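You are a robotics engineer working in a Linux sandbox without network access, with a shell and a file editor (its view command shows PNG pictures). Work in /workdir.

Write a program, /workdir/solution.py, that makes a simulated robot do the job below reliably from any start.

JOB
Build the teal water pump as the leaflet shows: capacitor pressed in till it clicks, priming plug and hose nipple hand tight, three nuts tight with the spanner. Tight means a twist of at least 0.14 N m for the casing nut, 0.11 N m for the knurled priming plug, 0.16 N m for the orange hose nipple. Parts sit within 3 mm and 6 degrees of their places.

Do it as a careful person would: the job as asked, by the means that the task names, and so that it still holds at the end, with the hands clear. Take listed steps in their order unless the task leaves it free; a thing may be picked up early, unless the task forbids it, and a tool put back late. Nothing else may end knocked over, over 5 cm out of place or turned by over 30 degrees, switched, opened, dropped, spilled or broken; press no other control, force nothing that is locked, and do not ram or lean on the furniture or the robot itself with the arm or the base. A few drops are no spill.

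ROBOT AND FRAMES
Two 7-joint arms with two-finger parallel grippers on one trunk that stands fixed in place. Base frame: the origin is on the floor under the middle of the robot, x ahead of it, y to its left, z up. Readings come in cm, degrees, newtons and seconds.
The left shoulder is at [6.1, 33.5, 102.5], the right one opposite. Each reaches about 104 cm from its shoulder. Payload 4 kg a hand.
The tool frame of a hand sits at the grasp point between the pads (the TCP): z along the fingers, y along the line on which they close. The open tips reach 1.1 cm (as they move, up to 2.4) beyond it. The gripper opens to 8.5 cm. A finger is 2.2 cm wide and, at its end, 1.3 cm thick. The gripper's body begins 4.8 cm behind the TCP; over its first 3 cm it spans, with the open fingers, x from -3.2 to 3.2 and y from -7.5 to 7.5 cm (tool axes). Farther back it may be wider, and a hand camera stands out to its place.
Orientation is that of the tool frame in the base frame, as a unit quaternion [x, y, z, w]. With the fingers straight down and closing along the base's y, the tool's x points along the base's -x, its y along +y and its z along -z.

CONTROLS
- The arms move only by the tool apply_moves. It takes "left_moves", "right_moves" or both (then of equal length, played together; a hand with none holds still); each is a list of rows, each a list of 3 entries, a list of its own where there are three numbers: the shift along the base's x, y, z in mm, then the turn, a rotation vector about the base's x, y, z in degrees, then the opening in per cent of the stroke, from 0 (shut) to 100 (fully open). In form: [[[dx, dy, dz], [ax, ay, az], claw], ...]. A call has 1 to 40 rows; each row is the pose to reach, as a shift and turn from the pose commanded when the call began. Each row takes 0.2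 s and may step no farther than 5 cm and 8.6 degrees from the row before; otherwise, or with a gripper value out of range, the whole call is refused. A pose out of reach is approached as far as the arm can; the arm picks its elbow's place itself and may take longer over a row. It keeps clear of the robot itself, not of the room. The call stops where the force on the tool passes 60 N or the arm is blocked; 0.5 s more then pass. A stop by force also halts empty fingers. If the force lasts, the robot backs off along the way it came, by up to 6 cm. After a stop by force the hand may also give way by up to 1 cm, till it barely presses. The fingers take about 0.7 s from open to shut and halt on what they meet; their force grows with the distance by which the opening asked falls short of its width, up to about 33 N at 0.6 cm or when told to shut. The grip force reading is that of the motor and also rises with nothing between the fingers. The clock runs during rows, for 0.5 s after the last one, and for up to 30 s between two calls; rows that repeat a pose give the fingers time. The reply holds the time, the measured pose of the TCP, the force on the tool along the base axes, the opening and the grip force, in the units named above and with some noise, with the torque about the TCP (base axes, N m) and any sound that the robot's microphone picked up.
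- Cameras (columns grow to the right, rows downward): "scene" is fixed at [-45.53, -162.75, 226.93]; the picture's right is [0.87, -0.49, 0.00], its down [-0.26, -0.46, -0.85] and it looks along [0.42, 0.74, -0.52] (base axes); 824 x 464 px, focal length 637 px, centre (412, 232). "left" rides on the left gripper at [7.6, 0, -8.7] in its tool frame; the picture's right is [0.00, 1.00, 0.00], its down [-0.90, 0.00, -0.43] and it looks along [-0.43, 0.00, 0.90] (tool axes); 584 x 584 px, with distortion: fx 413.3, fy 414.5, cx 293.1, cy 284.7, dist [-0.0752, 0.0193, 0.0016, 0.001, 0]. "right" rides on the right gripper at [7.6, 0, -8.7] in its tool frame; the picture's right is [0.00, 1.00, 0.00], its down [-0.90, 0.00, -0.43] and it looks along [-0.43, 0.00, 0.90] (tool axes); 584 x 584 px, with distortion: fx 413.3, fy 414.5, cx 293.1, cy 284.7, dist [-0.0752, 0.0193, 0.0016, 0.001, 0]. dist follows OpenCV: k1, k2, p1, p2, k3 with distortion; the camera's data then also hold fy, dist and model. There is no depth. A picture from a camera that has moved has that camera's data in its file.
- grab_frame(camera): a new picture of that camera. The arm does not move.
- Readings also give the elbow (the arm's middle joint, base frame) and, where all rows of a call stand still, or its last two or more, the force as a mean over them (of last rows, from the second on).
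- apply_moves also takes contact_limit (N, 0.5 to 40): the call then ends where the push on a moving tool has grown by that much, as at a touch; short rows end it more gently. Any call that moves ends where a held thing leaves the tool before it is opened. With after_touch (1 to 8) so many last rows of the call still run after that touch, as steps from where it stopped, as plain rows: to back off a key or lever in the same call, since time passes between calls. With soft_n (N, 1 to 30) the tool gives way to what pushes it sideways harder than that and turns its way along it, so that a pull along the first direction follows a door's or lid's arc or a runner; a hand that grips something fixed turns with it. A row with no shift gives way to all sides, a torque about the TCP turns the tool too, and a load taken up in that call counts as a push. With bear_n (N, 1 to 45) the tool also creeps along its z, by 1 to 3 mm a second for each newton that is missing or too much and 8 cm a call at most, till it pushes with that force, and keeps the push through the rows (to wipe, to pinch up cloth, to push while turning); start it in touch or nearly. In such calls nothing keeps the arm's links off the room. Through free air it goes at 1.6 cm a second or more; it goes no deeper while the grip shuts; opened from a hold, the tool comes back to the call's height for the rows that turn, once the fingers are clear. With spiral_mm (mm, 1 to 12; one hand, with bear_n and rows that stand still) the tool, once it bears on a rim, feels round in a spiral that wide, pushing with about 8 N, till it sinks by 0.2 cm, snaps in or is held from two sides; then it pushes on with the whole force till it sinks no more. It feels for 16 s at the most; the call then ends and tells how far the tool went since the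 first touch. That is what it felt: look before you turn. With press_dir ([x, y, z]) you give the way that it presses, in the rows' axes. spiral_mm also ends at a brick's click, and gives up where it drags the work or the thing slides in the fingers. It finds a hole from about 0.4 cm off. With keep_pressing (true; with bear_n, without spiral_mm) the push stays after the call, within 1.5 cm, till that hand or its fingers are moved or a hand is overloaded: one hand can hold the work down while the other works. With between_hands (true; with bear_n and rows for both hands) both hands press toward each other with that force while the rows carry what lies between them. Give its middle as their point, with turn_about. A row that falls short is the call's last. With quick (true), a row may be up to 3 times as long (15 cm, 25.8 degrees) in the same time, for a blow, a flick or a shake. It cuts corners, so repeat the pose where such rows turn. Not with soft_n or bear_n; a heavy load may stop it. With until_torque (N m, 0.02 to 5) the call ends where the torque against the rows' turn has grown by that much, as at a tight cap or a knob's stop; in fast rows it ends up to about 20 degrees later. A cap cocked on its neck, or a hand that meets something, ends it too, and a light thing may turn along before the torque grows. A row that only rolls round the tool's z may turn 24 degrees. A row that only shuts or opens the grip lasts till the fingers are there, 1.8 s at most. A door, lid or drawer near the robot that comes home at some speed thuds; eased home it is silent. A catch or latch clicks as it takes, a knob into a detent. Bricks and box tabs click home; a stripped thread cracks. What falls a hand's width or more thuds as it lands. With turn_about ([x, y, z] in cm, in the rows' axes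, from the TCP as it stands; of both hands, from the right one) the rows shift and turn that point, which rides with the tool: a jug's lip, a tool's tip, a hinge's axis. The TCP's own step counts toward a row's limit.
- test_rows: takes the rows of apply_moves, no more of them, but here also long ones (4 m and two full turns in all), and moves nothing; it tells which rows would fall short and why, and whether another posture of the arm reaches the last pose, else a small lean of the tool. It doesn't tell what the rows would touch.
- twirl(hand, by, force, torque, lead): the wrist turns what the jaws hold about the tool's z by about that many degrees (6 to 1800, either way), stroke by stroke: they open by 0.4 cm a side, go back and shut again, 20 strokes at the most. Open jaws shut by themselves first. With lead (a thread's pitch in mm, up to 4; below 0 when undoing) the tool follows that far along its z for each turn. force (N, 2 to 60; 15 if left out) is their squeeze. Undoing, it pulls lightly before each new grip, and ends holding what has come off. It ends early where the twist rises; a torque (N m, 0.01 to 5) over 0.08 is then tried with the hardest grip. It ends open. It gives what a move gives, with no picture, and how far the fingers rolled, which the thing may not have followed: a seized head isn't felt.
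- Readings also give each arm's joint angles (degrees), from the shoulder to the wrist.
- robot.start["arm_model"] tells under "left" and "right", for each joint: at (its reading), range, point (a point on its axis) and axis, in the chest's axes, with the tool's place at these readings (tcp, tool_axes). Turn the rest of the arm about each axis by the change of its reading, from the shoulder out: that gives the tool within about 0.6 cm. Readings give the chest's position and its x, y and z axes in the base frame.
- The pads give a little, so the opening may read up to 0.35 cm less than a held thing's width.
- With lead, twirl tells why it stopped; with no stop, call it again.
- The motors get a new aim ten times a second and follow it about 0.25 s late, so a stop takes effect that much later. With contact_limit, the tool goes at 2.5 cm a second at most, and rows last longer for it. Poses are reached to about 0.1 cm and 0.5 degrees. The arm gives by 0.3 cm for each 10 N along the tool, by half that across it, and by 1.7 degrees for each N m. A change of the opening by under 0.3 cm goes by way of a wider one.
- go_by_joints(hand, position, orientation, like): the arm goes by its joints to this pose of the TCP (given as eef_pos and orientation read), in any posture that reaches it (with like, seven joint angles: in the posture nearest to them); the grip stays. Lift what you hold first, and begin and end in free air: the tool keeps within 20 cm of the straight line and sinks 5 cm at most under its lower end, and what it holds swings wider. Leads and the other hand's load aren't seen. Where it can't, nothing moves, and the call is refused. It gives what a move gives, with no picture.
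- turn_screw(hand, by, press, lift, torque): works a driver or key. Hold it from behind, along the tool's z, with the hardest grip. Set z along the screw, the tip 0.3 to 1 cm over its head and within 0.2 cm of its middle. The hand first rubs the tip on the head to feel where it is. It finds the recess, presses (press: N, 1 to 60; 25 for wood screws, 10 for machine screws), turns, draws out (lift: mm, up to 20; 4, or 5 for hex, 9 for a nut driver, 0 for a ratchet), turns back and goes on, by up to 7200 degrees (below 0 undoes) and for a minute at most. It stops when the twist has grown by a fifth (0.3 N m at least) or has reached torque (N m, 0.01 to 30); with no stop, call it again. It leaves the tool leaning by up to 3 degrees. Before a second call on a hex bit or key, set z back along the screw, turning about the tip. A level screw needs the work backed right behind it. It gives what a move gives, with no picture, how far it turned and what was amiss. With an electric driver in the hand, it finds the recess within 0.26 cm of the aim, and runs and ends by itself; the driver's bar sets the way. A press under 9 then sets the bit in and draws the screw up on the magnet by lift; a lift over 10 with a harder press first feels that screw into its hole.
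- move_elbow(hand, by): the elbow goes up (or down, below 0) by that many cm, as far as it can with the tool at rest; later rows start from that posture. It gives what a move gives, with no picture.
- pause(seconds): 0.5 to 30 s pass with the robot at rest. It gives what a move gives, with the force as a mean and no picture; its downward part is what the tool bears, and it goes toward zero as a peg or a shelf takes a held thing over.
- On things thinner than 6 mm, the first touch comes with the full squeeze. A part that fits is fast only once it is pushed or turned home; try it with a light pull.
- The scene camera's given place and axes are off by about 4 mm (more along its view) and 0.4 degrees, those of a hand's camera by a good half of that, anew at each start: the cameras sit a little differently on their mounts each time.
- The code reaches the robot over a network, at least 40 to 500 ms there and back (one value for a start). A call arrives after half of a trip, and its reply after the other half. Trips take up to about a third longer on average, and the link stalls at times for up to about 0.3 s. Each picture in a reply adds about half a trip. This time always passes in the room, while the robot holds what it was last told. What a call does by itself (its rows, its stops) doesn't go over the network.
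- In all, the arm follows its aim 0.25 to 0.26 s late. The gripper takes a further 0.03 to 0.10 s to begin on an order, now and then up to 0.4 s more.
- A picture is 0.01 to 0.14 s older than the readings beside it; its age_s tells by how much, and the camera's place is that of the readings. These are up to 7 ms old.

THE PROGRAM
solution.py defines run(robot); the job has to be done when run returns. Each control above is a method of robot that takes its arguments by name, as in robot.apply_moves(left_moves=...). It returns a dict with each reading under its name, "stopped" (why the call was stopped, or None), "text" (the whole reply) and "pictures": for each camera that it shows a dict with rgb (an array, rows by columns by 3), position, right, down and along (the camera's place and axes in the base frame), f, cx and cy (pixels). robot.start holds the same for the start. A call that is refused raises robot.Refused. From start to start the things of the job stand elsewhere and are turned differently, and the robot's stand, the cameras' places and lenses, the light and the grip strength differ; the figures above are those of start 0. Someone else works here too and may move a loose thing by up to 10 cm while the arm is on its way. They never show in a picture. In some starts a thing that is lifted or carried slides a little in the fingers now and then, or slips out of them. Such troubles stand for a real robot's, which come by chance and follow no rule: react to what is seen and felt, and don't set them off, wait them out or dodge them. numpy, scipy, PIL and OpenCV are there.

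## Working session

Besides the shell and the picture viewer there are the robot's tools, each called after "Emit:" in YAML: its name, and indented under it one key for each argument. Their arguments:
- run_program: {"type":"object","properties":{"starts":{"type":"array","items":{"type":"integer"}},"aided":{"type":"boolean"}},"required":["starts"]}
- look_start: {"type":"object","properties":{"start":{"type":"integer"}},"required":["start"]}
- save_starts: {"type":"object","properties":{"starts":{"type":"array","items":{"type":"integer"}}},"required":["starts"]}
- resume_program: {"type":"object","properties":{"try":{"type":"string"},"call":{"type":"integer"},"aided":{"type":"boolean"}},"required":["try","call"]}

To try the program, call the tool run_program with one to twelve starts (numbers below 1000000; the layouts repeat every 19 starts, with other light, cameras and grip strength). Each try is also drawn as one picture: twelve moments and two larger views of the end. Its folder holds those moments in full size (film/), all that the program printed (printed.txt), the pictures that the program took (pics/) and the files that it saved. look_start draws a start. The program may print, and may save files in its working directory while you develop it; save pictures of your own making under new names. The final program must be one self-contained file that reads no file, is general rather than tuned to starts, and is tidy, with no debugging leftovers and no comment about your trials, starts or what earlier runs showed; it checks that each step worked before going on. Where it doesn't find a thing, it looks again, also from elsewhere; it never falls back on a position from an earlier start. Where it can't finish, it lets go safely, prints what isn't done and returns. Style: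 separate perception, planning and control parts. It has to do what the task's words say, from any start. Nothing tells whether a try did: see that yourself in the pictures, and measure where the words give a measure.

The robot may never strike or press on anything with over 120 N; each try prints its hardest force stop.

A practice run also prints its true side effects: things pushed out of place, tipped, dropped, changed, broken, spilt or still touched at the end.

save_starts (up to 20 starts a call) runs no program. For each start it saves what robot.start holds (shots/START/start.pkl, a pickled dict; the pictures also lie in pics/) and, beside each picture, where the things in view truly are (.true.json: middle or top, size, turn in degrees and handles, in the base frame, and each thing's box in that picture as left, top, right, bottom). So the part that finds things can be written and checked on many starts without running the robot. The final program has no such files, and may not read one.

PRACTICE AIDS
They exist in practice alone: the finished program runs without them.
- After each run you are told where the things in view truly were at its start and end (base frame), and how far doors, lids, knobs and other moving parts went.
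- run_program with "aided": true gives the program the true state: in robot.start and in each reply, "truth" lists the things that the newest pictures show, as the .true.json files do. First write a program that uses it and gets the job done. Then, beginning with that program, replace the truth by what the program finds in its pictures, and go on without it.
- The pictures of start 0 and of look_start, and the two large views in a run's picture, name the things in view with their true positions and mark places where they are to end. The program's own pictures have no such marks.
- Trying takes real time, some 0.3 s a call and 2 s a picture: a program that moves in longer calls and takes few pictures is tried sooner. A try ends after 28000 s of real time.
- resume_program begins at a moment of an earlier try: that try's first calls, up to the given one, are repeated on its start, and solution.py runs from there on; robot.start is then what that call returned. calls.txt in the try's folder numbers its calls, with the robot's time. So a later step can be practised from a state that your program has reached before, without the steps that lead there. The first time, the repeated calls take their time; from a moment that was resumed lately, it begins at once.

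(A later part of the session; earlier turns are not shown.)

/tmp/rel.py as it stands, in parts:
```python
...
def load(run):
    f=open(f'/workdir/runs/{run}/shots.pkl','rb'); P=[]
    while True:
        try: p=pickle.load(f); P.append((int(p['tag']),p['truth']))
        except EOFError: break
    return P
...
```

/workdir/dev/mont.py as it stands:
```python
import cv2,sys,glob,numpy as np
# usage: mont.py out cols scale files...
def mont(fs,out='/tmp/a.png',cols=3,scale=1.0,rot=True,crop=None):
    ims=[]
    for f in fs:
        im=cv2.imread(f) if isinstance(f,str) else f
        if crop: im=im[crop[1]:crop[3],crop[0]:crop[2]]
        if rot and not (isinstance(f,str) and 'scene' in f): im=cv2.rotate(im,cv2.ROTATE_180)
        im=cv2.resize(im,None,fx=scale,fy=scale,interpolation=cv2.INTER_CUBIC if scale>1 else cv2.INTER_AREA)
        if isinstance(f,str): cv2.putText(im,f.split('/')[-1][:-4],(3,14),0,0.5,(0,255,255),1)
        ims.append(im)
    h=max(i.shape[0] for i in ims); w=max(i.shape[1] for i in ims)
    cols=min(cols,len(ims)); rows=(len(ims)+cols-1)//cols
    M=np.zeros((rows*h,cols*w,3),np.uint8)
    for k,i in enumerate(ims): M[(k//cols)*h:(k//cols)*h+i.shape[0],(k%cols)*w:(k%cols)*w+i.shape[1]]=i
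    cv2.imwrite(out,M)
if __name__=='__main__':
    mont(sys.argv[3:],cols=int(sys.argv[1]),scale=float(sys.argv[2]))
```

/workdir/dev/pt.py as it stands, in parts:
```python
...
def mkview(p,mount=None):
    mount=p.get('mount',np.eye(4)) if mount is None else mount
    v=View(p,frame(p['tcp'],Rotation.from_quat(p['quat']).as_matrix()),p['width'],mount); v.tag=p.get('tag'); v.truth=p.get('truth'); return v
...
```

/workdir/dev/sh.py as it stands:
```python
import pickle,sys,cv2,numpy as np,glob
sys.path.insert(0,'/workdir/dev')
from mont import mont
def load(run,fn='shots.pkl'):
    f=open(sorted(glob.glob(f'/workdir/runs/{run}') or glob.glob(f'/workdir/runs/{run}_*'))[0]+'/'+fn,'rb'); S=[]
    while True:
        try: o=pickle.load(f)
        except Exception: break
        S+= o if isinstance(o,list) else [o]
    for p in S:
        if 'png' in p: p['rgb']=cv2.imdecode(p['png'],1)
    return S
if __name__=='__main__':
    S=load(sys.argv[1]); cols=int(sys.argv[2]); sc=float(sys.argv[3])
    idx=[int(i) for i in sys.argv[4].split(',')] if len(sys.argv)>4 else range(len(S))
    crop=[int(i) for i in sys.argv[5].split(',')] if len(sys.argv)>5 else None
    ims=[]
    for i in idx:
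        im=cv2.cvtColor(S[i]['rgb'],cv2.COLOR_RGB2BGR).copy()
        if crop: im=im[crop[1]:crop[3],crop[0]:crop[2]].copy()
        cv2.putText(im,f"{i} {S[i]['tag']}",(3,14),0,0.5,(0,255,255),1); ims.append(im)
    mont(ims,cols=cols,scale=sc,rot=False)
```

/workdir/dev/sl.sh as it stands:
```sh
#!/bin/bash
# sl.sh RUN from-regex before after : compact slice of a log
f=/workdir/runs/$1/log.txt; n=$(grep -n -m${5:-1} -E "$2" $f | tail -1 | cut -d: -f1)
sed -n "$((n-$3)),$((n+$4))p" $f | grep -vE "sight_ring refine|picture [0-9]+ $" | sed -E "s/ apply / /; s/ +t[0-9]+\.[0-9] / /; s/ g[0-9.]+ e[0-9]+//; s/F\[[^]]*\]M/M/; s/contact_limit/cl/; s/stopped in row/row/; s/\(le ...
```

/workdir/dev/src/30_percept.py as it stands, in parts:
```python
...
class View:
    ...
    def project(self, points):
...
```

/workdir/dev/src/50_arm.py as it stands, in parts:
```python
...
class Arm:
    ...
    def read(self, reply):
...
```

```bash
cd /workdir && cat dev/src/20_parts.py
```

```text
# ======================================================================================
# The parts: each in its own frame, z up from its foot
# ======================================================================================

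STUD_CIRCLE = 5.6
STUD_ANGLES = (0.0, 120.0, -120.0)
STUD_TOP = 14.88
SHAFT_TOP = 16.4
CUP = np.array([-7.63, 0.0, 6.55])
PLUG_PORT = polar(5.6, -60.0, 4.97)
NIPPLE_PORT = np.array([0.0, 0.0, 6.15])


@dataclass
class Outline:
    """Edges of a part as points with their directions; rods add view-dependent sides."""
    points: np.ndarray = field(default_factory=lambda: np.zeros((0, 3)))
    tangents: np.ndarray = field(default_factory=lambda: np.zeros((0, 3)))
    rods: tuple = ()

    def __add__(self, other):
        return Outline(np.vstack([self.points, other.points]),
                       np.vstack([self.tangents, other.tangents]), self.rods + other.rods)

    def moved(self, pose):
        rods = tuple((place(pose, a), place(pose, b), r) for a, b, r in self.rods)
        return Outline(place(pose, self.points), self.tangents @ pose[:3, :3].T, rods)

    def seen_from(self, eye):
        points, tangents = [self.points], [self.tangents]
        for a, b, radius in self.rods:
            if abs(unit(b - a) @ unit(eye - a)) > 0.98:
                continue
            side = radius * unit(np.cross(b - a, eye - a))
            for sign in (-1, 1):
                line = path([a + sign * side, b + sign * side])
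                points.append(line.points)
                tangents.append(line.tangents)
        return np.vstack(points), np.vstack(tangents)


def ring(radius, z, centre=(0, 0, 0), arc=(0.0, 360.0)):
    count = max(4, int((18 + 9 * radius) * (arc[1] - arc[0]) / 360))
    angles = arc[0] + (np.arange(count) + 0.5) / count * (arc[1] - arc[0])
    return Outline(np.array([polar(radius, a, z) + [centre[0], centre[1], 0] for a in angles]),
                   np.array([polar(1, a + 90) for a in angles]))


def path(corners, step=0.25):
    outline = Outline()
    for a, b in zip(np.array(corners[:-1], float), np.array(corners[1:], float)):
        count = max(3, int(np.linalg.norm(b - a) / step))
        along = (np.arange(count)[:, None] + 0.5) / count
        outline += Outline(a + along * (b - a), np.tile(unit(b - a), (count, 1)))
    return outline


def rod(radius, low, high, centre=(0, 0, 0)):
    return Outline(rods=((np.array([centre[0], centre[1], low]),
                          np.array([centre[0], centre[1], high]), radius),))


@dataclass
class Solid:
    """A part from any side: its edges, and the cylinders (radius, low, high) that hide some of them."""
    edges: Outline
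    cylinders: tuple
    reversible: bool = False    # whether it serves either way up

    def seen_from(self, eye):
        points, tangents = self.edges.seen_from(eye)
        probes = points[:, None] + unit(eye - points)[:, None] * np.geomspace(0.1, 9, 24)[:, None]
        radius, z = np.hypot(probes[..., 0], probes[..., 1]), probes[..., 2]
        hidden = np.any([(radius < r - 0.02) & (z > low) & (z < high) for r, low, high in self.cylinders], (0, 2))
        return points[~hidden], tangents[~hidden]


def lathed(*cylinders, bore=0.0, reversible=False):
    edges = [rod(r, low, high) + ring(r, low) + ring(r, high) for r, low, high in cylinders]
    edges += [ring(bore, z) for z in (cylinders[0][1], cylinders[-1][2]) if bore]
    return Solid(sum(edges, Outline()), cylinders, reversible)


def hexagon(across_flats, z):
    """A hexagon with a corner on the x axis."""
    return path([polar(across_flats / np.sqrt(3), 60 * k, z) for k in range(7)], 0.15)


def threefold(outline):
    return sum((outline.moved(upright((0, 0, 0), a)) for a in STUD_ANGLES), Outline())


def ear(z):
    centre = (STUD_CIRCLE, 0, 0)
    return ring(0.467, z, centre) + ring(0.98, z, centre, (-80, 80))


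def flatted(radius, flat, z):
    """A circle with a flat that faces -y."""
    half = np.degrees(np.arccos(flat / radius))
    return (ring(radius, z, arc=(half - 90, 270 - half))
            + path([polar(radius, -90 - half, z), polar(radius, half - 90, z)], 0.08))


def vanes():
    """The hollow sides of the impeller's six vanes."""
    curve = path([polar(r, 6.3 + 57 * np.log(r / 2), 0.98) for r in np.linspace(1.3, 2.75, 4)])
    return sum((curve.moved(upright((0, 0, 0), a)) for a in range(0, 360, 60)), Outline())


@dataclass(eq=False)
class Part:
    name: str
    outline: Outline
    circles: tuple          # (radius, z) of the edges round its axis that give it away
    radius: float
    height: float
    rest: float             # how high its foot stands over the bench when laid out
    period: float = 0.0     # the turn after which it looks the same; 0 for a round part
    colour: str = "grey"
    spots: tuple = ()       # (radius, z) of the faces that show that colour
    skirt: Outline = field(default_factory=Outline)     # edges that show only while it is held
    sure: float = 0.43      # the score of its outline that proves a find
    solid: Solid = None     # its shape, if it can tumble

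    @property
    def extent(self):
        return float(np.linalg.norm(self.outline.points[:, :2], axis=1).max())

    @property
    def wide(self):
        """Whether it is a disc or a ring that can come to rest aslant on other things."""
        return self.radius > 2.5 and self.height < 10

    @property
    def rings(self):
        return sum((ring(*circle) for circle in self.circles), Outline())

    @property
    def body(self):
        """Points whose hull holds the part."""
        return np.vstack([self.outline.points, self.outline.points * [1, 1, 0]])

    def upended(self, pose):
        return pose @ frame(UP * self.height, turn([1, 0, 0], 180))


def crowned(part, height, below=Outline()):
    """The pump as it looks from above with a part uppermost."""
    return Part("pump", STUDS + below + part.outline.moved(frame(UP * height)),
                tuple((r, z + height) for r, z in part.circles), HOUSING.radius, STUD_TOP, 0.0, 120,
                part.colour, tuple((r, z + height) for r, z in part.spots))


STUDS = threefold(ring(0.3, STUD_TOP, (STUD_CIRCLE, 0, 0)) + rod(0.4, 13.6, 14.7, (STUD_CIRCLE, 0, 0)))
CUP_RIM = ring(1.55, 6.5, CUP) + ring(1.83, 6.57, CUP)
HOUSING_RIM = (ring(4.34, 11.08) + ring(4.67, 11.12)
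               + threefold(ring(0.92, 11.13, (STUD_CIRCLE, 0, 0), (-120, 120))))
FINS = ring(5.7, 0.0) + ring(5.7, 9.5)
OUTLET = ring(1.2, 4.2, polar(6.6, -60.0))
CAPACITOR_LEADS = ring(0.2, 5.85) + ring(0.45, 5.85) + ring(0.7, 5.85)
CAPACITOR_LETTERS = ring(1.5, 4.4) + ring(1.5, 4.7) + ring(1.5, 5.0)
SHIELD_RIM = threefold(ear(1.59) + ring(4.7, 1.6, arc=(18, 102))) + ring(3.5, 2.05)
STUD_END = ring(0.3, 0.0)
SHAFT_END = flatted(0.555, 0.42, 13.4)
NUT_EDGES = sum((path([polar(0.75, a, 0.05), polar(0.75, a, 0.6)], 0.1) for a in range(0, 360, 60)),
                hexagon(1.3, 0.0) + hexagon(1.3, 0.64) + ring(0.4, 0.0) + ring(0.4, 0.64))
SPANNER_RING = ring(1.02, 0.8) + ring(0.73, 0.8)
SPANNER_SHANK = sum((path([(1.4, s * 0.66, 0.55), (4.0, s * 0.55, 0.55), (10.5, s * 0.62, 0.55),
                           (13.4, s * 0.82, 0.55)], 0.4) for s in (-1, 1)), Outline())

HOUSING = Part("housing", HOUSING_RIM + ring(2.24, 9.6) + CUP_RIM + STUDS,
               ((4.34, 11.08), (4.67, 11.12), (2.24, 9.6)), 5.6, STUD_TOP, 0.0, 360)
CAPACITOR = Part("capacitor", ring(1.48, 5.7) + rod(1.5, 2.8, 5.5), ((1.48, 5.7),), 1.5, 5.8, 1.8,
                 0, "white", ((1.2, 5.7),), ring(1.5, 0.05, arc=(-50, 50)) + ring(1.5, 0.05, arc=(-45, 45)),
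                 solid=lathed((1.5, 0.03, 5.75)))
ROTOR = Part("rotor", ring(1.37, 6.85) + ring(2.08, 6.8) + ring(0.77, 8.2) + ring(0.58, 8.2) + ring(0.555, 13.4)
             + rod(0.6, 8.4, 11.3) + rod(2.2, 2.0, 6.4), ((1.37, 6.85), (2.08, 6.8), (0.555, 13.4)),
             2.2, 13.4, 1.6, 0, "grey", ((1.7, 6.85),), sure=0.35,
             solid=lathed((0.58, 0.1, 1.78), (2.22, 1.78, 6.65), (0.8, 6.65, 8.17), (0.58, 8.17, 13.4)))
BEARING = Part("bearing", ring(0.6, 0.93) + ring(0.86, 0.93) + ring(1.36, 0.9) + ring(1.57, 0.9),
               ((0.6, 0.93), (0.86, 0.93), (1.36, 0.9), (1.57, 0.9)), 1.6, 1.0, 1.0, 0,
               "grey", ((1.1, 0.9),), solid=lathed((1.58, 0.05, 0.95), bore=0.6, reversible=True))
SHIELD = Part("end shield", ring(0.72, 2.63) + ring(2.04, 2.6) + ring(3.12, 2.06) + SHIELD_RIM,
              ((0.72, 2.63), (2.04, 2.6), (3.12, 2.06), (4.7, 1.6)), 4.7, 2.6, 0.0, 120,
              "grey", ((1.4, 2.6), (4.1, 1.6)), solid=lathed((4.7, 0.4, 1.6), (2.05, 1.6, 2.6)))
UNDERSIDE = Part("end shield", ring(0.64, 1.15) + ring(1.68, 2.0) + ring(3.7, 2.6) + ring(4.19, 2.55)
                 + threefold(ear(2.2) + ring(4.7, 2.23, arc=(18, 102))),
                 ((0.64, 1.15), (1.68, 2.0), (3.7, 2.6), (4.19, 2.55)), 4.7, 2.6, 0.0, 120, "grey", ((2.7, 2.05),))
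GASKET = Part("gasket", ring(3.66, 0.2) + ring(4.49, 0.2), ((3.66, 0.2), (4.49, 0.2)), 4.5, 0.2,
              2.0, 0, "red", ((4.07, 0.2),))
SEAL = Part("shaft seal", ring(0.615, 1.39) + ring(1.2, 1.4), ((0.615, 1.39), (1.2, 1.4)), 1.2, 1.4,
            1.0, 0, "black", ((0.9, 1.4),), solid=lathed((1.2, 0, 1.4), bore=0.615, reversible=True))
IMPELLER = Part("impeller", ring(0.7, 1.5) + ring(1.06, 1.45) + ring(2.88, 0.18) + vanes(),
                ((0.7, 1.5), (1.06, 1.45), (2.88, 0.18)), 2.9, 1.5, 1.0, 60, "brass", ((2.0, 0.4),),
                solid=lathed((2.88, 0, 0.18), (1.06, 0.18, 1.5), bore=0.62))
CASING = Part("casing", ring(1.04, 6.12) + ring(1.76, 6.1) + ring(3.7, 4.38) + ring(4.1, 3.81)
              + threefold(ear(1.0)) + ring(0.525, 4.95, PLUG_PORT) + ring(0.92, 4.93, PLUG_PORT),
              ((1.04, 6.12), (1.76, 6.1), (4.1, 3.81)), 4.6, 6.2, 0.0, 360, "teal", ((2.8, 4.4),))
NUT = Part("nut", ring(0.4, 0.64) + hexagon(1.3, 0.58), ((0.4, 0.64), (0.68, 0.58)), 0.75, 0.65, 1.2,
           60, "grey", ((0.53, 0.64),), solid=Solid(NUT_EDGES, ((0.66, 0.0, 0.64),), reversible=True))
PLUG = Part("priming plug", ring(1.0, 2.18) + rod(1.1, 1.0, 2.0), ((1.04, 2.18),), 1.1, 2.2, 1.0, 0,
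            "brass", ((0.3, 2.2), (0.7, 2.2), (0.85, 0.95), (0.2, 0.2)), solid=lathed((0.44, 0, 0.8), (1.06, 0.8, 2.16)))
NIPPLE = Part("hose nipple", ring(0.575, 4.71) + ring(0.82, 4.71) + ring(1.6, 2.28),
              ((0.575, 4.71), (0.82, 4.71), (1.6, 2.28)), 1.65, 4.7, 0.9, 0, "red", ((1.3, 2.3),),
              solid=lathed((0.98, 0.04, 0.9), (1.63, 0.9, 2.3), (0.87, 2.3, 4.7), bore=0.575))
SPANNER = Part("spanner", SPANNER_RING + SPANNER_SHANK
               + ring(1.46, 0.6, (15.05, -0.1, 0), (80, 150)) + ring(1.46, 0.6, (15.05, -0.1, 0), (215, 300)),
               ((1.02, 0.8), (0.73, 0.8)), 1.05, 0.9, 1.3, 360, "grey", ((0.88, 0.8),))

SHIELDED = crowned(SHIELD, 10.8)
GASKETED = crowned(GASKET, 12.4, SHIELD_RIM.moved(frame(UP * 10.8)))
CLOSED = crowned(CASING, 12.58)
```

```bash
cd /workdir && for s in 100 101 107 109; do echo "=== $s"; W=220 dev/sl.sh 034_start$s "doesn't show through" 22 6; done
```

```text
=== 100
 t-0.021
#881 [4] [0.3,0.4,0.0] r0.1 c0 -> [57.31,34.74,89.59] y12.9 l1.1 M[0.03,0.32,-0.35] T[-0.02,-0.02,0.04] w1.38  t0.017 f13.71
#882 [10] [0.0,0.0,14.7] r0.0 c0 {'cl': 2.5} -> [57.35,34.8,91.0] y12.9 l1.1 F[-0.4,0.1,-1.2] T[-0.01,-0.01,0.0] w1.38 
#883 [8] [0.0,0.0,40.0] r0.0 c0 {'cl': 14} -> [57.41,34.83,95.1] y12.9 l1.1 F[1.0,0.5,-0.1] T[0.02,0.03,0.01] w1.38 
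    tighten TURNED [45.0, 54.0, 43.5] call 883 real 4020
STEP 16 going over the nuts again call 883 real 4020 cpu 141
    tighten spanner_sweep [ -75.6 -145.6]
#884 [1] [0.4,0.9,19.4] r0.4 c0 -> [57.34,34.99,96.98] y12.4 l1.1 F[1.0,-0.6,-1.5] T[0.01,0.0,0.03] w1.38 
#885 go_by -> [70.55,23.66,96.91] y74.2 l2.6 F[0.1,-0.1,-1.0] T[0.01,-0.01,-0.02] w1.38 
#886 [12] [0.0,0.0,-56.4] r0.0 c0 {'cl': 12} -> [70.54,23.56,91.3] y74.1 l2.7 F[-1.5,0.4,-0.2] T[0.04,-0.03,0.01] w1.38 
    check_hold in_hand spanner (72.68,30.78,89.20) y-105.8 l0.2 change p[ 0.05  0.13 -0.11] r[ 0.2 -0.5 -0.4] s0.46
    aim_ring sight_ring None
#889 [2] [-0.2,-0.1,56.4] r0.3 c0 -> [70.67,23.66,96.92] y74.2 l2.7 F[-0.5,0.1,-0.4] T[0.01,-0.03,-0.01] w1.38 
#890 go_by -> [63.15,29.03,103.74] y-0.0 l25.3 F[0.3,-0.4,-0.8] T[-0.02,0.02,-0.01] w1.38 
    find_pump detect pump (70.34,35.71,74.08) y5.1 l0.0 s0.39
    find_pump refine (70.35,35.72,74.08) y-114.1 l0.0 d[0.01 0.01 0.  ] dy0.8 s0.35
PRINT going over the nuts again: the stud doesn't show through the ring
#893 go_by -> [52.24,15.36,98.74] y80.5 l2.4 F[-0.2,1.2,-1.1] T[0.02,-0.02,0.05] w1.38 
#894 [37] [0.0,0.0,-182.4] r0.0 c0 {'cl': 12} -> [52.1,15.25,80.49] y80.3 l2.4 F[-0.2,-0.4,-0.2] T[-0.01,0.0,-0.05] w1.38 
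    check_hold in_hand spanner (53.43,22.66,78.36) y-99.5 l0.1 change p[-0.03 -0.04 -0.02] r[ 0.1 -0.1  0.2] s0.55
#897 [5] [0.2,-0.4,-17.9] r0.2 c0 -> [52.23,15.32,78.65] y80.3 l2.4 M[0.2,-0.07,-0.67] T[-0.01,-0.02,-0.03] w1.38 
#898 [12] [-0.0,-0.0,-12.0] r0.0 c0 {'cl': 5} -> [52.34,15.21,77.52] y80.3 l2.4 F[-0.5,-0.1,0.0] T[0.08,-0.04,0.02] w1.38 
=== 101
 t0.050
#953 [4] [0.3,0.0,0.0] r0.4 c0 -> [57.1,36.1,89.72] y6.3 l1.1 M[-0.1,0.17,-0.97] T[0.0,0.01,0.02] w1.37  t0.007 f13.66
#954 [10] [0.0,0.0,15.2] r0.0 c0 {'cl': 2.5} -> [57.13,36.04,91.27] y6.6 l1.1 F[0.2,-0.1,-0.8] T[0.01,0.0,0.0] w1.37 
#955 [8] [0.0,0.0,40.0] r0.0 c0 {'cl': 14} -> [57.12,36.01,95.31] y6.8 l1.1 F[-0.3,-0.2,-1.7] T[-0.01,0.01,-0.03] w1.37 
    tighten TURNED [60.0, 52.5, 76.5] call 955 real 4594
STEP 16 going over the nuts again call 955 real 4594 cpu 172
    tighten spanner_sweep [ -75.1 -145.1]
#956 [1] [-0.2,-2.5,17.1] r1.5 c0 -> [57.11,35.78,97.06] y8.3 l0.9 F[-0.8,-0.1,-0.4] T[0.0,-0.02,0.02] w1.37 
#957 go_by -> [70.63,23.98,96.87] y75.6 l0.8 F[-0.6,-0.2,-1.2] T[0.01,-0.02,-0.02] w1.37 
#958 [12] [0.0,0.0,-57.6] r0.0 c0 {'cl': 12} -> [70.62,24.01,91.2] y75.5 l0.9 F[-0.2,0.6,-0.7] T[-0.01,-0.01,-0.03] w1.37 
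    check_hold in_hand spanner (72.48,31.29,89.30) y-104.4 l0.2 change p[ 0.05 -0.01  0.06] r[-0.1  0.2  0.8] s0.54
    aim_ring sight_ring None
#961 [2] [0.3,0.2,57.6] r0.1 c0 -> [70.52,24.03,97.0] y75.6 l0.8 F[0.3,0.3,-1.4] T[0.0,0.01,-0.01] w1.37 
#962 go_by -> [62.97,29.49,103.75] y0.1 l25.3 F[-0.2,-0.6,-1.0] T[-0.01,-0.01,0.03] w1.37 
    find_pump detect pump (70.16,36.36,74.08) y-6.3 l0.0 s0.45
    find_pump refine (70.16,36.36,74.08) y-6.3 l0.0 d[-0.  0.  0.] dy0.0 s0.45
PRINT going over the nuts again: the stud doesn't show through the ring
#965 go_by -> [53.62,17.42,98.79] y86.5 l1.0 F[-0.2,0.3,-1.3] T[0.04,0.03,-0.04] w1.37 
#966 [37] [0.0,0.0,-184.6] r0.0 c0 {'cl': 12} -> [53.58,17.39,80.29] y87.1 l1.1 F[-0.6,0.1,0.0] T[0.05,0.02,0.01] w1.37 
    check_hold in_hand spanner (53.99,24.90,78.33) y-91.8 l0.4 change p[-0.01 -0.   -0.08] r[-0.2  0.   1. ] s0.57
#969 [5] [-1.4,-0.0,-17.1] r1.0 c0 -> [53.5,17.4,78.53] y86.1 l1.3 M[-0.01,0.28,-0.85] T[0.03,-0.03,-0.01] w1.37 
#970 [12] [-0.0,-0.0,-12.0] r0.0 c0 {'cl': 5} -> [53.49,17.35,77.48] y86.1 l1.3 F[0.2,0.5,3.0] T[-0.01,0.03,-0.03] w1.37 
=== 107

#619 [4] [-0.0,-0.0,-1.0] r0.0 c0 -> [66.49,26.53,89.73] y34.3 l1.0 M[-2.59,-0.74,0.32] T[0.05,-0.04,0.04] w1.38  t-0.023
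#620 [4] [-0.9,-0.1,0.0] r0.2 c0 -> [66.49,26.54,89.73] y34.0 l1.1 M[-0.62,-0.29,-0.11] T[0.05,-0.04,0.02] w1.38  t0.012 f13.68
#621 [24] [0.0,0.0,15.0] r0.0 c0 {'cl': 3.0} -> [66.46,26.58,91.2] y33.7 l1.1 F[0.0,0.2,-0.9] T[0.0,0.01,-0.02] w1.38 
    check_hold in_hand spanner (72.80,30.76,89.11) y-147.3 l0.9 change p[ 0.   -0.02 -0.03] r[ 0.1 -0.3 -0.6] s0.60
    aim_ring sight_ring corner -23.3 askew 4.0 miss [ 0.02  0.01 -0.22]
#624 [11] [74.3,-27.1,0.0] r64.0 c0 -> [73.94,23.8,91.19] y97.9 l1.0 F[0.1,0.1,-0.1] T[0.0,-0.04,-0.02] w1.38 
#625 [4] [0.1,0.1,-0.0] r0.0 c0 -> [73.92,23.79,91.19] y97.7 l1.0 M[-0.11,0.4,-0.57] T[0.01,-0.01,-0.05] w1.38 
    aim_ring sight_ring None
#628 [2] [-8.4,3.8,57.9] r5.0 c0 -> [73.02,24.38,96.86] y93.0 l1.9 F[-0.3,-0.1,-0.6] T[0.03,0.01,-0.01] w1.38 
#629 go_by -> [63.25,28.85,103.66] y0.2 l25.7 F[0.1,-1.0,-1.6] T[0.0,0.03,0.01] w1.38 
    find_pump detect pump (70.36,35.81,74.04) y-2.8 l0.0 s0.44
    find_pump refine (70.36,35.82,74.04) y-122.8 l0.0 d[0. 0. 0.] dy0.0 s0.38
PRINT tightening nut 1: the stud doesn't show through the ring
#632 go_by -> [55.68,8.15,98.76] y95.6 l0.3 F[0.1,-0.1,-1.0] T[0.0,0.01,0.01] w1.38 
#633 [37] [0.0,0.0,-184.3] r0.0 c0 {'cl': 12} -> [55.61,8.2,80.25] y95.6 l0.3 F[0.2,0.3,-1.1] T[0.0,-0.01,-0.01] w1.38 
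    check_hold in_hand spanner (54.90,15.76,78.30) y-84.4 l0.9 change p[ 0.02 -0.02 -0.05] r[ 0.3 -0.9  1. ] s0.58
#636 [5] [-0.9,-0.2,-18.7] r1.4 c0 -> [55.55,8.22,78.51] y94.8 l0.7 M[0.22,0.08,-0.65] T[0.01,0.01,-0.03] w1.38 
#637 [12] [-0.0,-0.0,-12.0] r0.0 c0 {'cl': 5} -> [55.57,8.19,77.52] y94.6 l0.3 F[0.2,0.0,0.2] T[-0.06,0.02,0.02] w1.38 row 12 : the force on the tool changed by as much as was asked; CMD=LINE,as far along as the tool got
=== 109

    tighten TURNED [22.5, 25.5, 22.5] call 733 real 3791
STEP 16 going over the nuts again call 733 real 3791 cpu 141
    tighten spanner_sweep [ -75.7 -145.7]
#734 [1] [-0.6,-1.3,15.0] r0.2 c0 -> [58.01,40.54,96.83] y-33.8 l0.9 F[0.3,0.5,-1.3] T[-0.02,0.0,0.02] w1.35 
#735 go_by -> [70.34,23.58,96.87] y74.1 l1.0 F[-0.2,-0.7,-1.0] T[0.02,0.01,0.0] w1.35 
#736 [11] [0.0,0.0,-54.8] r0.0 c0 {'cl': 12} -> [70.33,23.6,91.39] y74.1 l1.0 F[0.5,-1.0,-0.4] T[0.01,0.02,0.0] w1.35 
    check_hold in_hand spanner (72.37,30.89,89.19) y-105.6 l0.4 change p[-0.03  0.02 -0.  ] r[0.1 0.  0.3] s0.48
    aim_ring sight_ring corner 28.9 askew 14.6 miss [-0.02 -0.03 -0.3 ]
#739 [3] [18.9,-2.8,0.0] r14.6 c0 -> [72.27,23.37,91.47] y88.9 l1.1 F[0.2,0.0,-0.5] T[0.03,0.01,-0.01] w1.35 
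#740 [4] [-0.2,-0.2,-0.0] r0.0 c0 -> [72.27,23.38,91.45] y88.9 l1.1 M[0.06,-0.46,-0.73] T[0.02,-0.02,-0.03] w1.35 
    aim_ring sight_ring None
#743 [2] [0.5,0.6,54.8] r0.2 c0 -> [72.3,23.53,96.93] y88.9 l1.1 F[-0.3,-0.4,-0.6] T[0.01,-0.05,-0.04] w1.35 
#744 go_by -> [62.92,29.01,103.78] y0.1 l25.4 F[0.4,-0.8,-0.8] T[0.01,-0.01,0.01] w1.35 
    find_pump detect pump (70.01,35.98,74.01) y-5.5 l0.0 s0.38
    find_pump refine (70.00,35.98,74.01) y-125.9 l0.0 d[-0.  0.  0.] dy-0.4 s0.32
PRINT going over the nuts again: the stud doesn't show through the ring
#747 go_by -> [54.17,9.71,98.91] y91.5 l1.5 F[0.3,0.2,-0.8] T[0.0,0.0,-0.01] w1.35 
#748 [37] [0.0,0.0,-183.6] r0.0 c0 {'cl': 12} -> [54.22,9.6,80.57] y91.5 l1.5 F[0.0,-0.3,-1.2] T[0.03,0.0,0.0] w1.35 
    check_hold in_hand spanner (54.05,17.13,78.33) y-87.8 l0.7 change p[ 0.03  0.05 -0.01] r[ 0.2 -0.4  0.5] s0.56
#751 [5] [-1.1,0.1,-18.5] r0.7 c0 -> [54.04,9.63,78.8] y91.0 l0.8 M[0.01,-0.07,-0.71] T[0.0,0.03,-0.01] w1.35 
#752 [4] [0.3,0.2,-0.6] r0.0 c0 -> [54.16,9.71,78.67] y91.0 l0.8 M[0.22,-0.42,-0.87] T[0.03,0.02,0.01] w1.35 
```

```bash
cd /workdir && for s in 100 101 107 109; do echo "=== $s"; grep -n -B3 -A6 "sight_ring None" runs/034_start$s/log.txt | grep -E "picture|sight_ring" | head -12 | cut -c1-200; done; cat dev/hooks.py | head -150
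```

```text
=== 100
1274-    sight_ring refine (72.68,30.79,89.17) y-105.8 l0.2 d[-0.    0.   -0.02] dy0.0 s0.52
1275-    sight_ring refine (72.55,30.60,88.96) y0.0 l0.0 d[-0.05 -0.26  0.  ] dy0.0 s0.32
1276:    aim_ring sight_ring None
1279-#892 picture 88 
=== 101
1392-    sight_ring refine (72.48,31.29,89.31) y-104.4 l0.2 d[-0.   -0.    0.01] dy0.0 s0.56
1393-    sight_ring refine (72.39,31.24,88.96) y0.0 l0.0 d[-0.08 -0.07  0.  ] dy0.0 s0.38
1394:    aim_ring sight_ring None
1397-#964 picture 102 
=== 107
825-#627 picture 82 
826-    sight_ring refine (72.96,31.28,89.19) y-83.3 l0.8 d[ 0.01 -0.06  0.02] dy0.0 s0.64
827-    sight_ring refine (72.78,30.89,88.92) y0.0 l0.0 d[-0.03  0.12  0.  ] dy0.0 s0.41
828:    aim_ring sight_ring None
831-#631 picture 83 
=== 109
1002-#742 picture 89 
1003-    sight_ring refine (72.42,30.92,89.21) y-90.9 l0.2 d[ 0.04 -0.02 -0.02] dy0.0 s0.55
1004-    sight_ring refine (72.37,30.88,88.89) y0.0 l0.0 d[0.02 0.02 0.  ] dy0.0 s0.43
1005:    aim_ring sight_ring None
1008-#746 picture 90 


# ---------------------------------------------------------------- dev hooks
import pickle, time as _time, os as _os, traceback as _tb, sys as _sys, glob as _glob, builtins as _bi, io as _io
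DEV = dict(n=0, k=0, t0=_time.time(), truth=None, T=[], job=None, stop=None)
def fmt(p): return f"({p[0,3]:.2f},{p[1,3]:.2f},{p[2,3]:.2f}) y{yaw_of(p):.1f} l{lean_of(p):.1f}"
def rel(t): return f"p{np.round(t[:3,3],2)} r{np.round(turn_between(np.eye(4),t),1)}"
_LOG=open('log.txt','w'); _SH=open('shots.pkl','wb')
def log(*a): _bi.print(*a,file=_LOG,flush=True)
def print(*a): _bi.print(*a); log('PRINT',*a)
say=print
def _tr(t): return f"{t['name'].split()[-1]} {t['centre']} y{t.get('yaw')} t{t.get('tilt')}".replace(', ',',')
class Spy:
    def __init__(s, robot): s.r = robot; s.start = robot.start; s.Refused = robot.Refused; s.seen={}
    def __getattr__(s, name):
        f = getattr(s.r, name)
        def g(**kw):
            try: r = f(**kw)
            except s.Refused as e:
                log('REFUSED',name,str(e)[:300]); raise
            DEV['n'] += 1
            if _time.time()-DEV['t0']>DEV.get('limit',1e9): raise _Stop()
            if name == 'grab_frame':
                p = dict(r['pictures'][kw['camera']]); l = DEV['last']; tr=r.get('truth'); tr=tr['things'] if isinstance(tr,dict) else tr
                DEV['lasttruth']=tr; p.update(tcp=l['left_eef_pos'], quat=l['left_orientation'], width=l['left_width'], tag=str(DEV['n']), truth=tr, mount=DEV['job'].arm.mount)
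                p['png']=cv2.imencode('.jpg',p.pop('rgb'),[1,96])[1]
                pickle.dump(p,_SH); _SH.flush(); DEV['k']+=1
                new=[_tr(t) for t in tr or [] if _tr(t) not in s.seen]; s.seen.update({x:1 for x in new})
                log(f"#{DEV['n']} picture {DEV['k']-1}", 'T '+'; '.join(new) if new else '')
            elif 'left_eef_pos' in r:
                DEV['last'] = r
                extra = ' | '.join(l for l in r['text'].split('\n') if not l.startswith(('t:', 'left_', 'right_', 'chest', 'left joints', 'truth','stops so far','hardest')))
                if name=='pause' and not extra and _sys._getframe(3).f_code.co_name=='look': return r
                R = Rotation.from_quat(r['left_orientation']).as_matrix()
                o = {k: v for k, v in kw.items() if k not in ('left_moves', 'position', 'orientation', 'like', 'hand','seconds')}
                last=kw['left_moves'][-1] if 'left_moves' in kw else None
                cmd=f"[{len(kw['left_moves'])}] {np.round(last[0],1).tolist()} r{np.linalg.norm(last[1]):.1f} c{last[2]:.0f}" if last else ''
                log(f"#{DEV['n']} {name[:5]} {cmd} {o or ''} t{r['t']} -> {r['left_eef_pos']} y{bearing_of(R[:,0]):.1f} l{np.degrees(np.arccos(np.clip(-R[2,2],-1,1))):.1f} F{r['left_force']}{'M'+str(r['left_mean force']) if 'left_mean force' in r else ''} T{r['left_wrist_torque']} w{r['left_width']} g{r['left_grip_force']} e{r['left_elbow'][1]:.0f} {extra}".replace(', ',','))
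            return r
        return g
class _P(pickle.Pickler):
    def persistent_id(s,o): return next(k for k,v in globals().items() if v is o) if isinstance(o,Part) else None
class _U(pickle.Unpickler):
    def persistent_load(s,n): return globals()[n] if n.isupper() else next(v for v in globals().values() if isinstance(v,Part) and v.name==n)
    def find_class(s,m,n): return globals()[n] if n in ('Thing','Kinematics','Grip','Ground','Thread') else super().find_class(m,n)
def _plain(t): return None if t is None else dict(t.__dict__)
def checkpoint(job, index):
    a=job.arm; d={k:v for k,v in job.__dict__.items() if k not in ('arm','things','carried','maps')}
    if job.maps and not _os.path.exists('maps.pkl'): pickle.dump({k:[(i.astype(np.float16),c) for i,c in v] for k,v in job.maps.items()},open('maps.pkl','wb'))
    d['threads']={k:dict(v.__dict__) for k,v in job.threads.items()}
    st=dict(job=d, things=[_plain(t) for t in job.things], carried=next((i for i,t in enumerate(job.things) if t is job.carried),None),
            arm={k:v for k,v in a.__dict__.items() if k not in ('robot','kinematics','reply','heard')}, kin=a.kinematics.__dict__, n=DEV['n'], index=index, t=DEV['last']['t'])
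    _os.makedirs('ck',exist_ok=True); _P(open(f"ck/{DEV['n']:04d}.pkl",'wb')).dump(st)
def restore(robot):
    r=robot.start
    if 'left_eef_pos' not in r: r=robot.pause(seconds=0.5); DEV['n']+=1
    DEV['last']=r; best=[]
    for fn in _glob.glob('/workdir/runs/*/ck/*.pkl'):
        try: st=_U(open(fn,'rb')).load()
        except Exception: continue
        best.append((np.linalg.norm(st['arm']['pose'][:3,3]-r['left_eef_pos'])+np.abs(st['arm']['angles']-r['left_joint angles']).max()/2+abs(st['t']-r['t'])/20,fn,st))
    d,fn,st=min(best,key=lambda b:b[0]); log('RESTORED',fn,round(d,2)); DEV['n']+=st['n']
    arm = Arm.__new__(Arm); arm.robot = robot; arm.kinematics = Kinematics.__new__(Kinematics); arm.kinematics.__dict__.update(st['kin'])
    arm.__dict__.update(st['arm']); arm.heard=''; arm.read(r)
    robot.start=dict(r,arm_model=dict(left=dict(at=[0]*7,range=[[0,1]]*7,point=np.ones((7,3)),axis=np.ones((7,3)),tcp=[0,0,0],tool_axes=np.eye(3))))
    job=_Job(robot); job.arm=arm; job.__dict__.update(st['job']); job.threads={k:Thread(**v) for k,v in job.threads.items()}
    mp=_os.path.dirname(_os.path.dirname(fn))+'/maps.pkl'
    if _os.path.exists(mp): job.maps={k:[(i.astype(np.float32),c) for i,c in v] for k,v in pickle.load(open(mp,'rb')).items()}
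    job.things=[Thing(**t) for t in st['things']]; job.carried=None if st['carried'] is None else job.things[st['carried']]
    return job, st['index']
def _logged(name, show):
    f=globals()[name]
    def g(*a,**k):
        r=f(*a,**k); c=_sys._getframe(1)
        if 'self' in c.f_locals or c.f_code.co_name in ('sight_ring','<listcomp>'):
            try: log('   ',c.f_code.co_name,name,show(r,*a))
            except Exception as e: log('logfail',e)
        return r
    globals()[name]=g
_logged('refine',lambda r,v,o,p,*a:f"{fmt(r[0])} d{np.round((r[0]-p)[:3,3],2)} dy{wrap(yaw_of(r[0])-yaw_of(p)):.1f} s{r[1]:.2f}")
_logged('detect',lambda r,v,part,*a:part.name+' '+' | '.join(f"{fmt(p)} s{s:.2f}" for p,s in r[:2]))
_logged('in_hand',lambda r,v,part,h,*a:f"{part.name} {fmt(v.tool@r[0])} change {rel(inverse(h)@r[0])} s{r[1]:.2f}")
_logged('sight_ring',lambda r,*a:r and f"corner {r[2]:.1f} askew {wrap(r[2]-yaw_of(r[0]),60):.1f} miss {np.round(r[1]-r[0][:3,3],2)}")
_logged('with_flat_found',lambda r,*a:fmt(r))
_logged('choose_grasp',lambda r,*a:r)
_logged('spanner_sweep',lambda r,*a:r and np.round(r,1))
_logged('study',lambda r,v,part,pt,*a:f"{part.name} at {np.round(pt,1)} -> "+(f"{fmt(r[0])} axis b{bearing_of(r[0][:3,2]):.0f} mid {np.round(place(r[0],UP*part.height/2),2)} s{r[1]:.2f}" if r[0] is not None else 'None'))
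_logged('novelties',lambda r,*a:[np.round(p[:2],1).tolist() for p in r[:10]])
_logged('choose_lift',lambda r,*a:f"{np.round(r.grasp[:3,3],2)} yaw {yaw_of(r.grasp):.0f} tilt {180-lean_of(r.grasp):.0f} w{r.width:.1f} set {r.tilt:.0f} cost {r.cost:.0f}")
_logged('choose_spot',lambda r,*a:fmt(r))
_logged('choose_drag',lambda r,*a:f'{fmt(r[0])} shift {np.round(r[1],1)}')
_logged('calibrate',lambda r,*a:rel(r))
def _method(cls,name,show):
    f=getattr(cls,name)
    def g(s,*a,**k):
        r=f(s,*a,**k); log('   ',name,show(r)); return r
    setattr(cls,name,g)
_method(Job,'foot_height',lambda r:f"{r:.2f}")
_method(Job,'shaft_yaw',lambda r:f"{r:.1f}")
_method(Job,'tighten',lambda r:f"TURNED {DEV['job'].spanner_turns} call {DEV['n']} real {_time.time()-DEV['t0']:.0f}")
_method(Job,'pull',lambda r:r)
_method(Job,'turn_nut',lambda r:f"THREADS {[(t.turn,t.firm) for t in DEV['job'].threads.values()]} real {_time.time()-DEV['t0']:.0f}")
_method(Job,'make_room',lambda r:f"ROOM {fmt(DEV['job'].pump)}")
_method(Job,'topple',lambda r:"TOPPLED")
_method(Arm,'twist',lambda r:f"{r:.3f}")
_Job=Job
class _Stop(BaseException): pass
def _make(robot):
    if robot.start.get('t',1)<0.01: job,index=_Job(robot),0
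    else: job,index=restore(robot)
    DEV['job']=job; steps=list(job.steps()); job.steps=lambda: steps[index:]
    attempt=job.attempt; labels=[s[0] for s in steps]
    def wrapped(label,*a,**k):
        if label in labels:
            i=labels.index(label); hide=[job.__dict__.pop(n) for n in ('steps','attempt')]
            try: checkpoint(job,i)
            except Exception as e: log('CKFAIL',repr(e))
            job.steps,job.attempt=hide
            log(f"STEP {i} {label} call {DEV['n']} t{DEV['last']['t']} real {_time.time()-DEV['t0']:.0f} cpu {_time.process_time():.0f}")
            if DEV['stop'] is not None and i>=DEV['stop']: raise _Stop()
        return attempt(label,*a,**k)
    job.attempt=wrapped
    return job
_run=run
def run(robot):
    global Job
    spy = Spy(robot); DEV['last'] = robot.start; Job=_make
    try: (DEV.get('body') or _run)(spy)
    except _Stop: pass
    except Exception: say(_tb.format_exc())
    finally: import resource; say('rss',resource.getrusage(0).ru_maxrss>>10,'real', round(_time.time()-DEV['t0']), 'calls', DEV['n'], 't', DEV['last']['t'], 'cpu', round(_time.process_time()))
def which_start(robot):
    for k in range(19):
        s=pickle.load(open(f'/workdir/shots/{k}/start.pkl','rb'))
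        if np.allclose(s['left_eef_pos'],robot.start['left_eef_pos'],atol=0.08) and np.allclose(s['right_eef_pos'],robot.start['right_eef_pos'],atol=0.08): return k
GRIPS={s.part:s.grip for s in (CAPACITOR_SEAT,ROTOR_SEAT,BEARING_SEAT,SHIELD_SEAT,GASKET_SEAT,SEAL_SEAT,IMPELLER_SEAT,CASING_SEAT,NUT_SEATS[0.0],PLUG_SEAT,NIPPLE_SEAT)}; GRIPS[SPANNER]=SPANNER_GRIP
def inject(job,mode,rng):
    """lets go of the carried thing as a slip would"""
    arm=job.arm; thing=job.carried; arm.load=0; w=arm.width+0.3
    top=arm.kinematics.within_reach(raised(arm.aim,job.clear(job.hang())-arm.aim[2,3]))
    if mode=='rise':
        n=6; k=rng.integers(0,n); pts=[(between(arm.aim,top,(i+1)/n),w if i>=k else 0) for i in range(n)]
    elif mode in ('corner','foot'):
        side=1 if yaw_of(job.pump)>-30 else -1; r=thing.part.radius
        local,yaw=((-6.3-0.3*r,side*(3.4+0.7*r),0),-45*side) if mode=='corner' else (polar(7.0+r,side*95),-75*side)
        pose=frame(place(job.pump,local)+UP*(3.0+job.hang()),hand_axes(yaw_of(job.pump)+yaw,52)); pose=shifted(pose,-1.0*pose[:3,2]*[1,1,0])
        arm.travel(pose,job.clear(9),[pose]); k=0; pts=[(pose,w+0.6)]
    elif mode=='transit':
        arm.move(top); end=arm.kinematics.within_reach(shifted(top,np.r_[(job.pump-top)[:2,3]*0.8-[4,0],0]))
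        n=7; k=rng.integers(0,n); pts=[(between(arm.aim,end,(i+1)/n),w if i>=k else 0) for i in range(n)]
```

```bash
cd /workdir && cat > /tmp/v1.py <<'E'
exec(open('dev/pt.py').read())
ims=[]
for s,a,b in ((100,87,88),(101,101,102),(107,82,83),(109,89,90)):
    S=load(f'034_start{s}')
    im=cv2.cvtColor(S[a]['rgb'],cv2.COLOR_RGB2BGR)
    v=mkview(S[a]); 
    c=v.project(np.array({100:[72.68,30.79,89.2],101:[72.48,31.29,89.3],107:[72.96,31.28,89.2],109:[72.42,30.92,89.2]}[s])[None])[0]
    crop=cv2.resize(cv2.getRectSubPix(im,(97,97),(float(c[0]),float(c[1]))),(388,388),interpolation=cv2.INTER_CUBIC)
    ims.append(np.vstack([crop,cv2.resize(cv2.cvtColor(S[b]['rgb'],cv2.COLOR_RGB2BGR),(388,388))]))
cv2.imwrite('/tmp/a.png',np.hstack(ims))
E
python3 /tmp/v1.py
```

```text
(no output)
```

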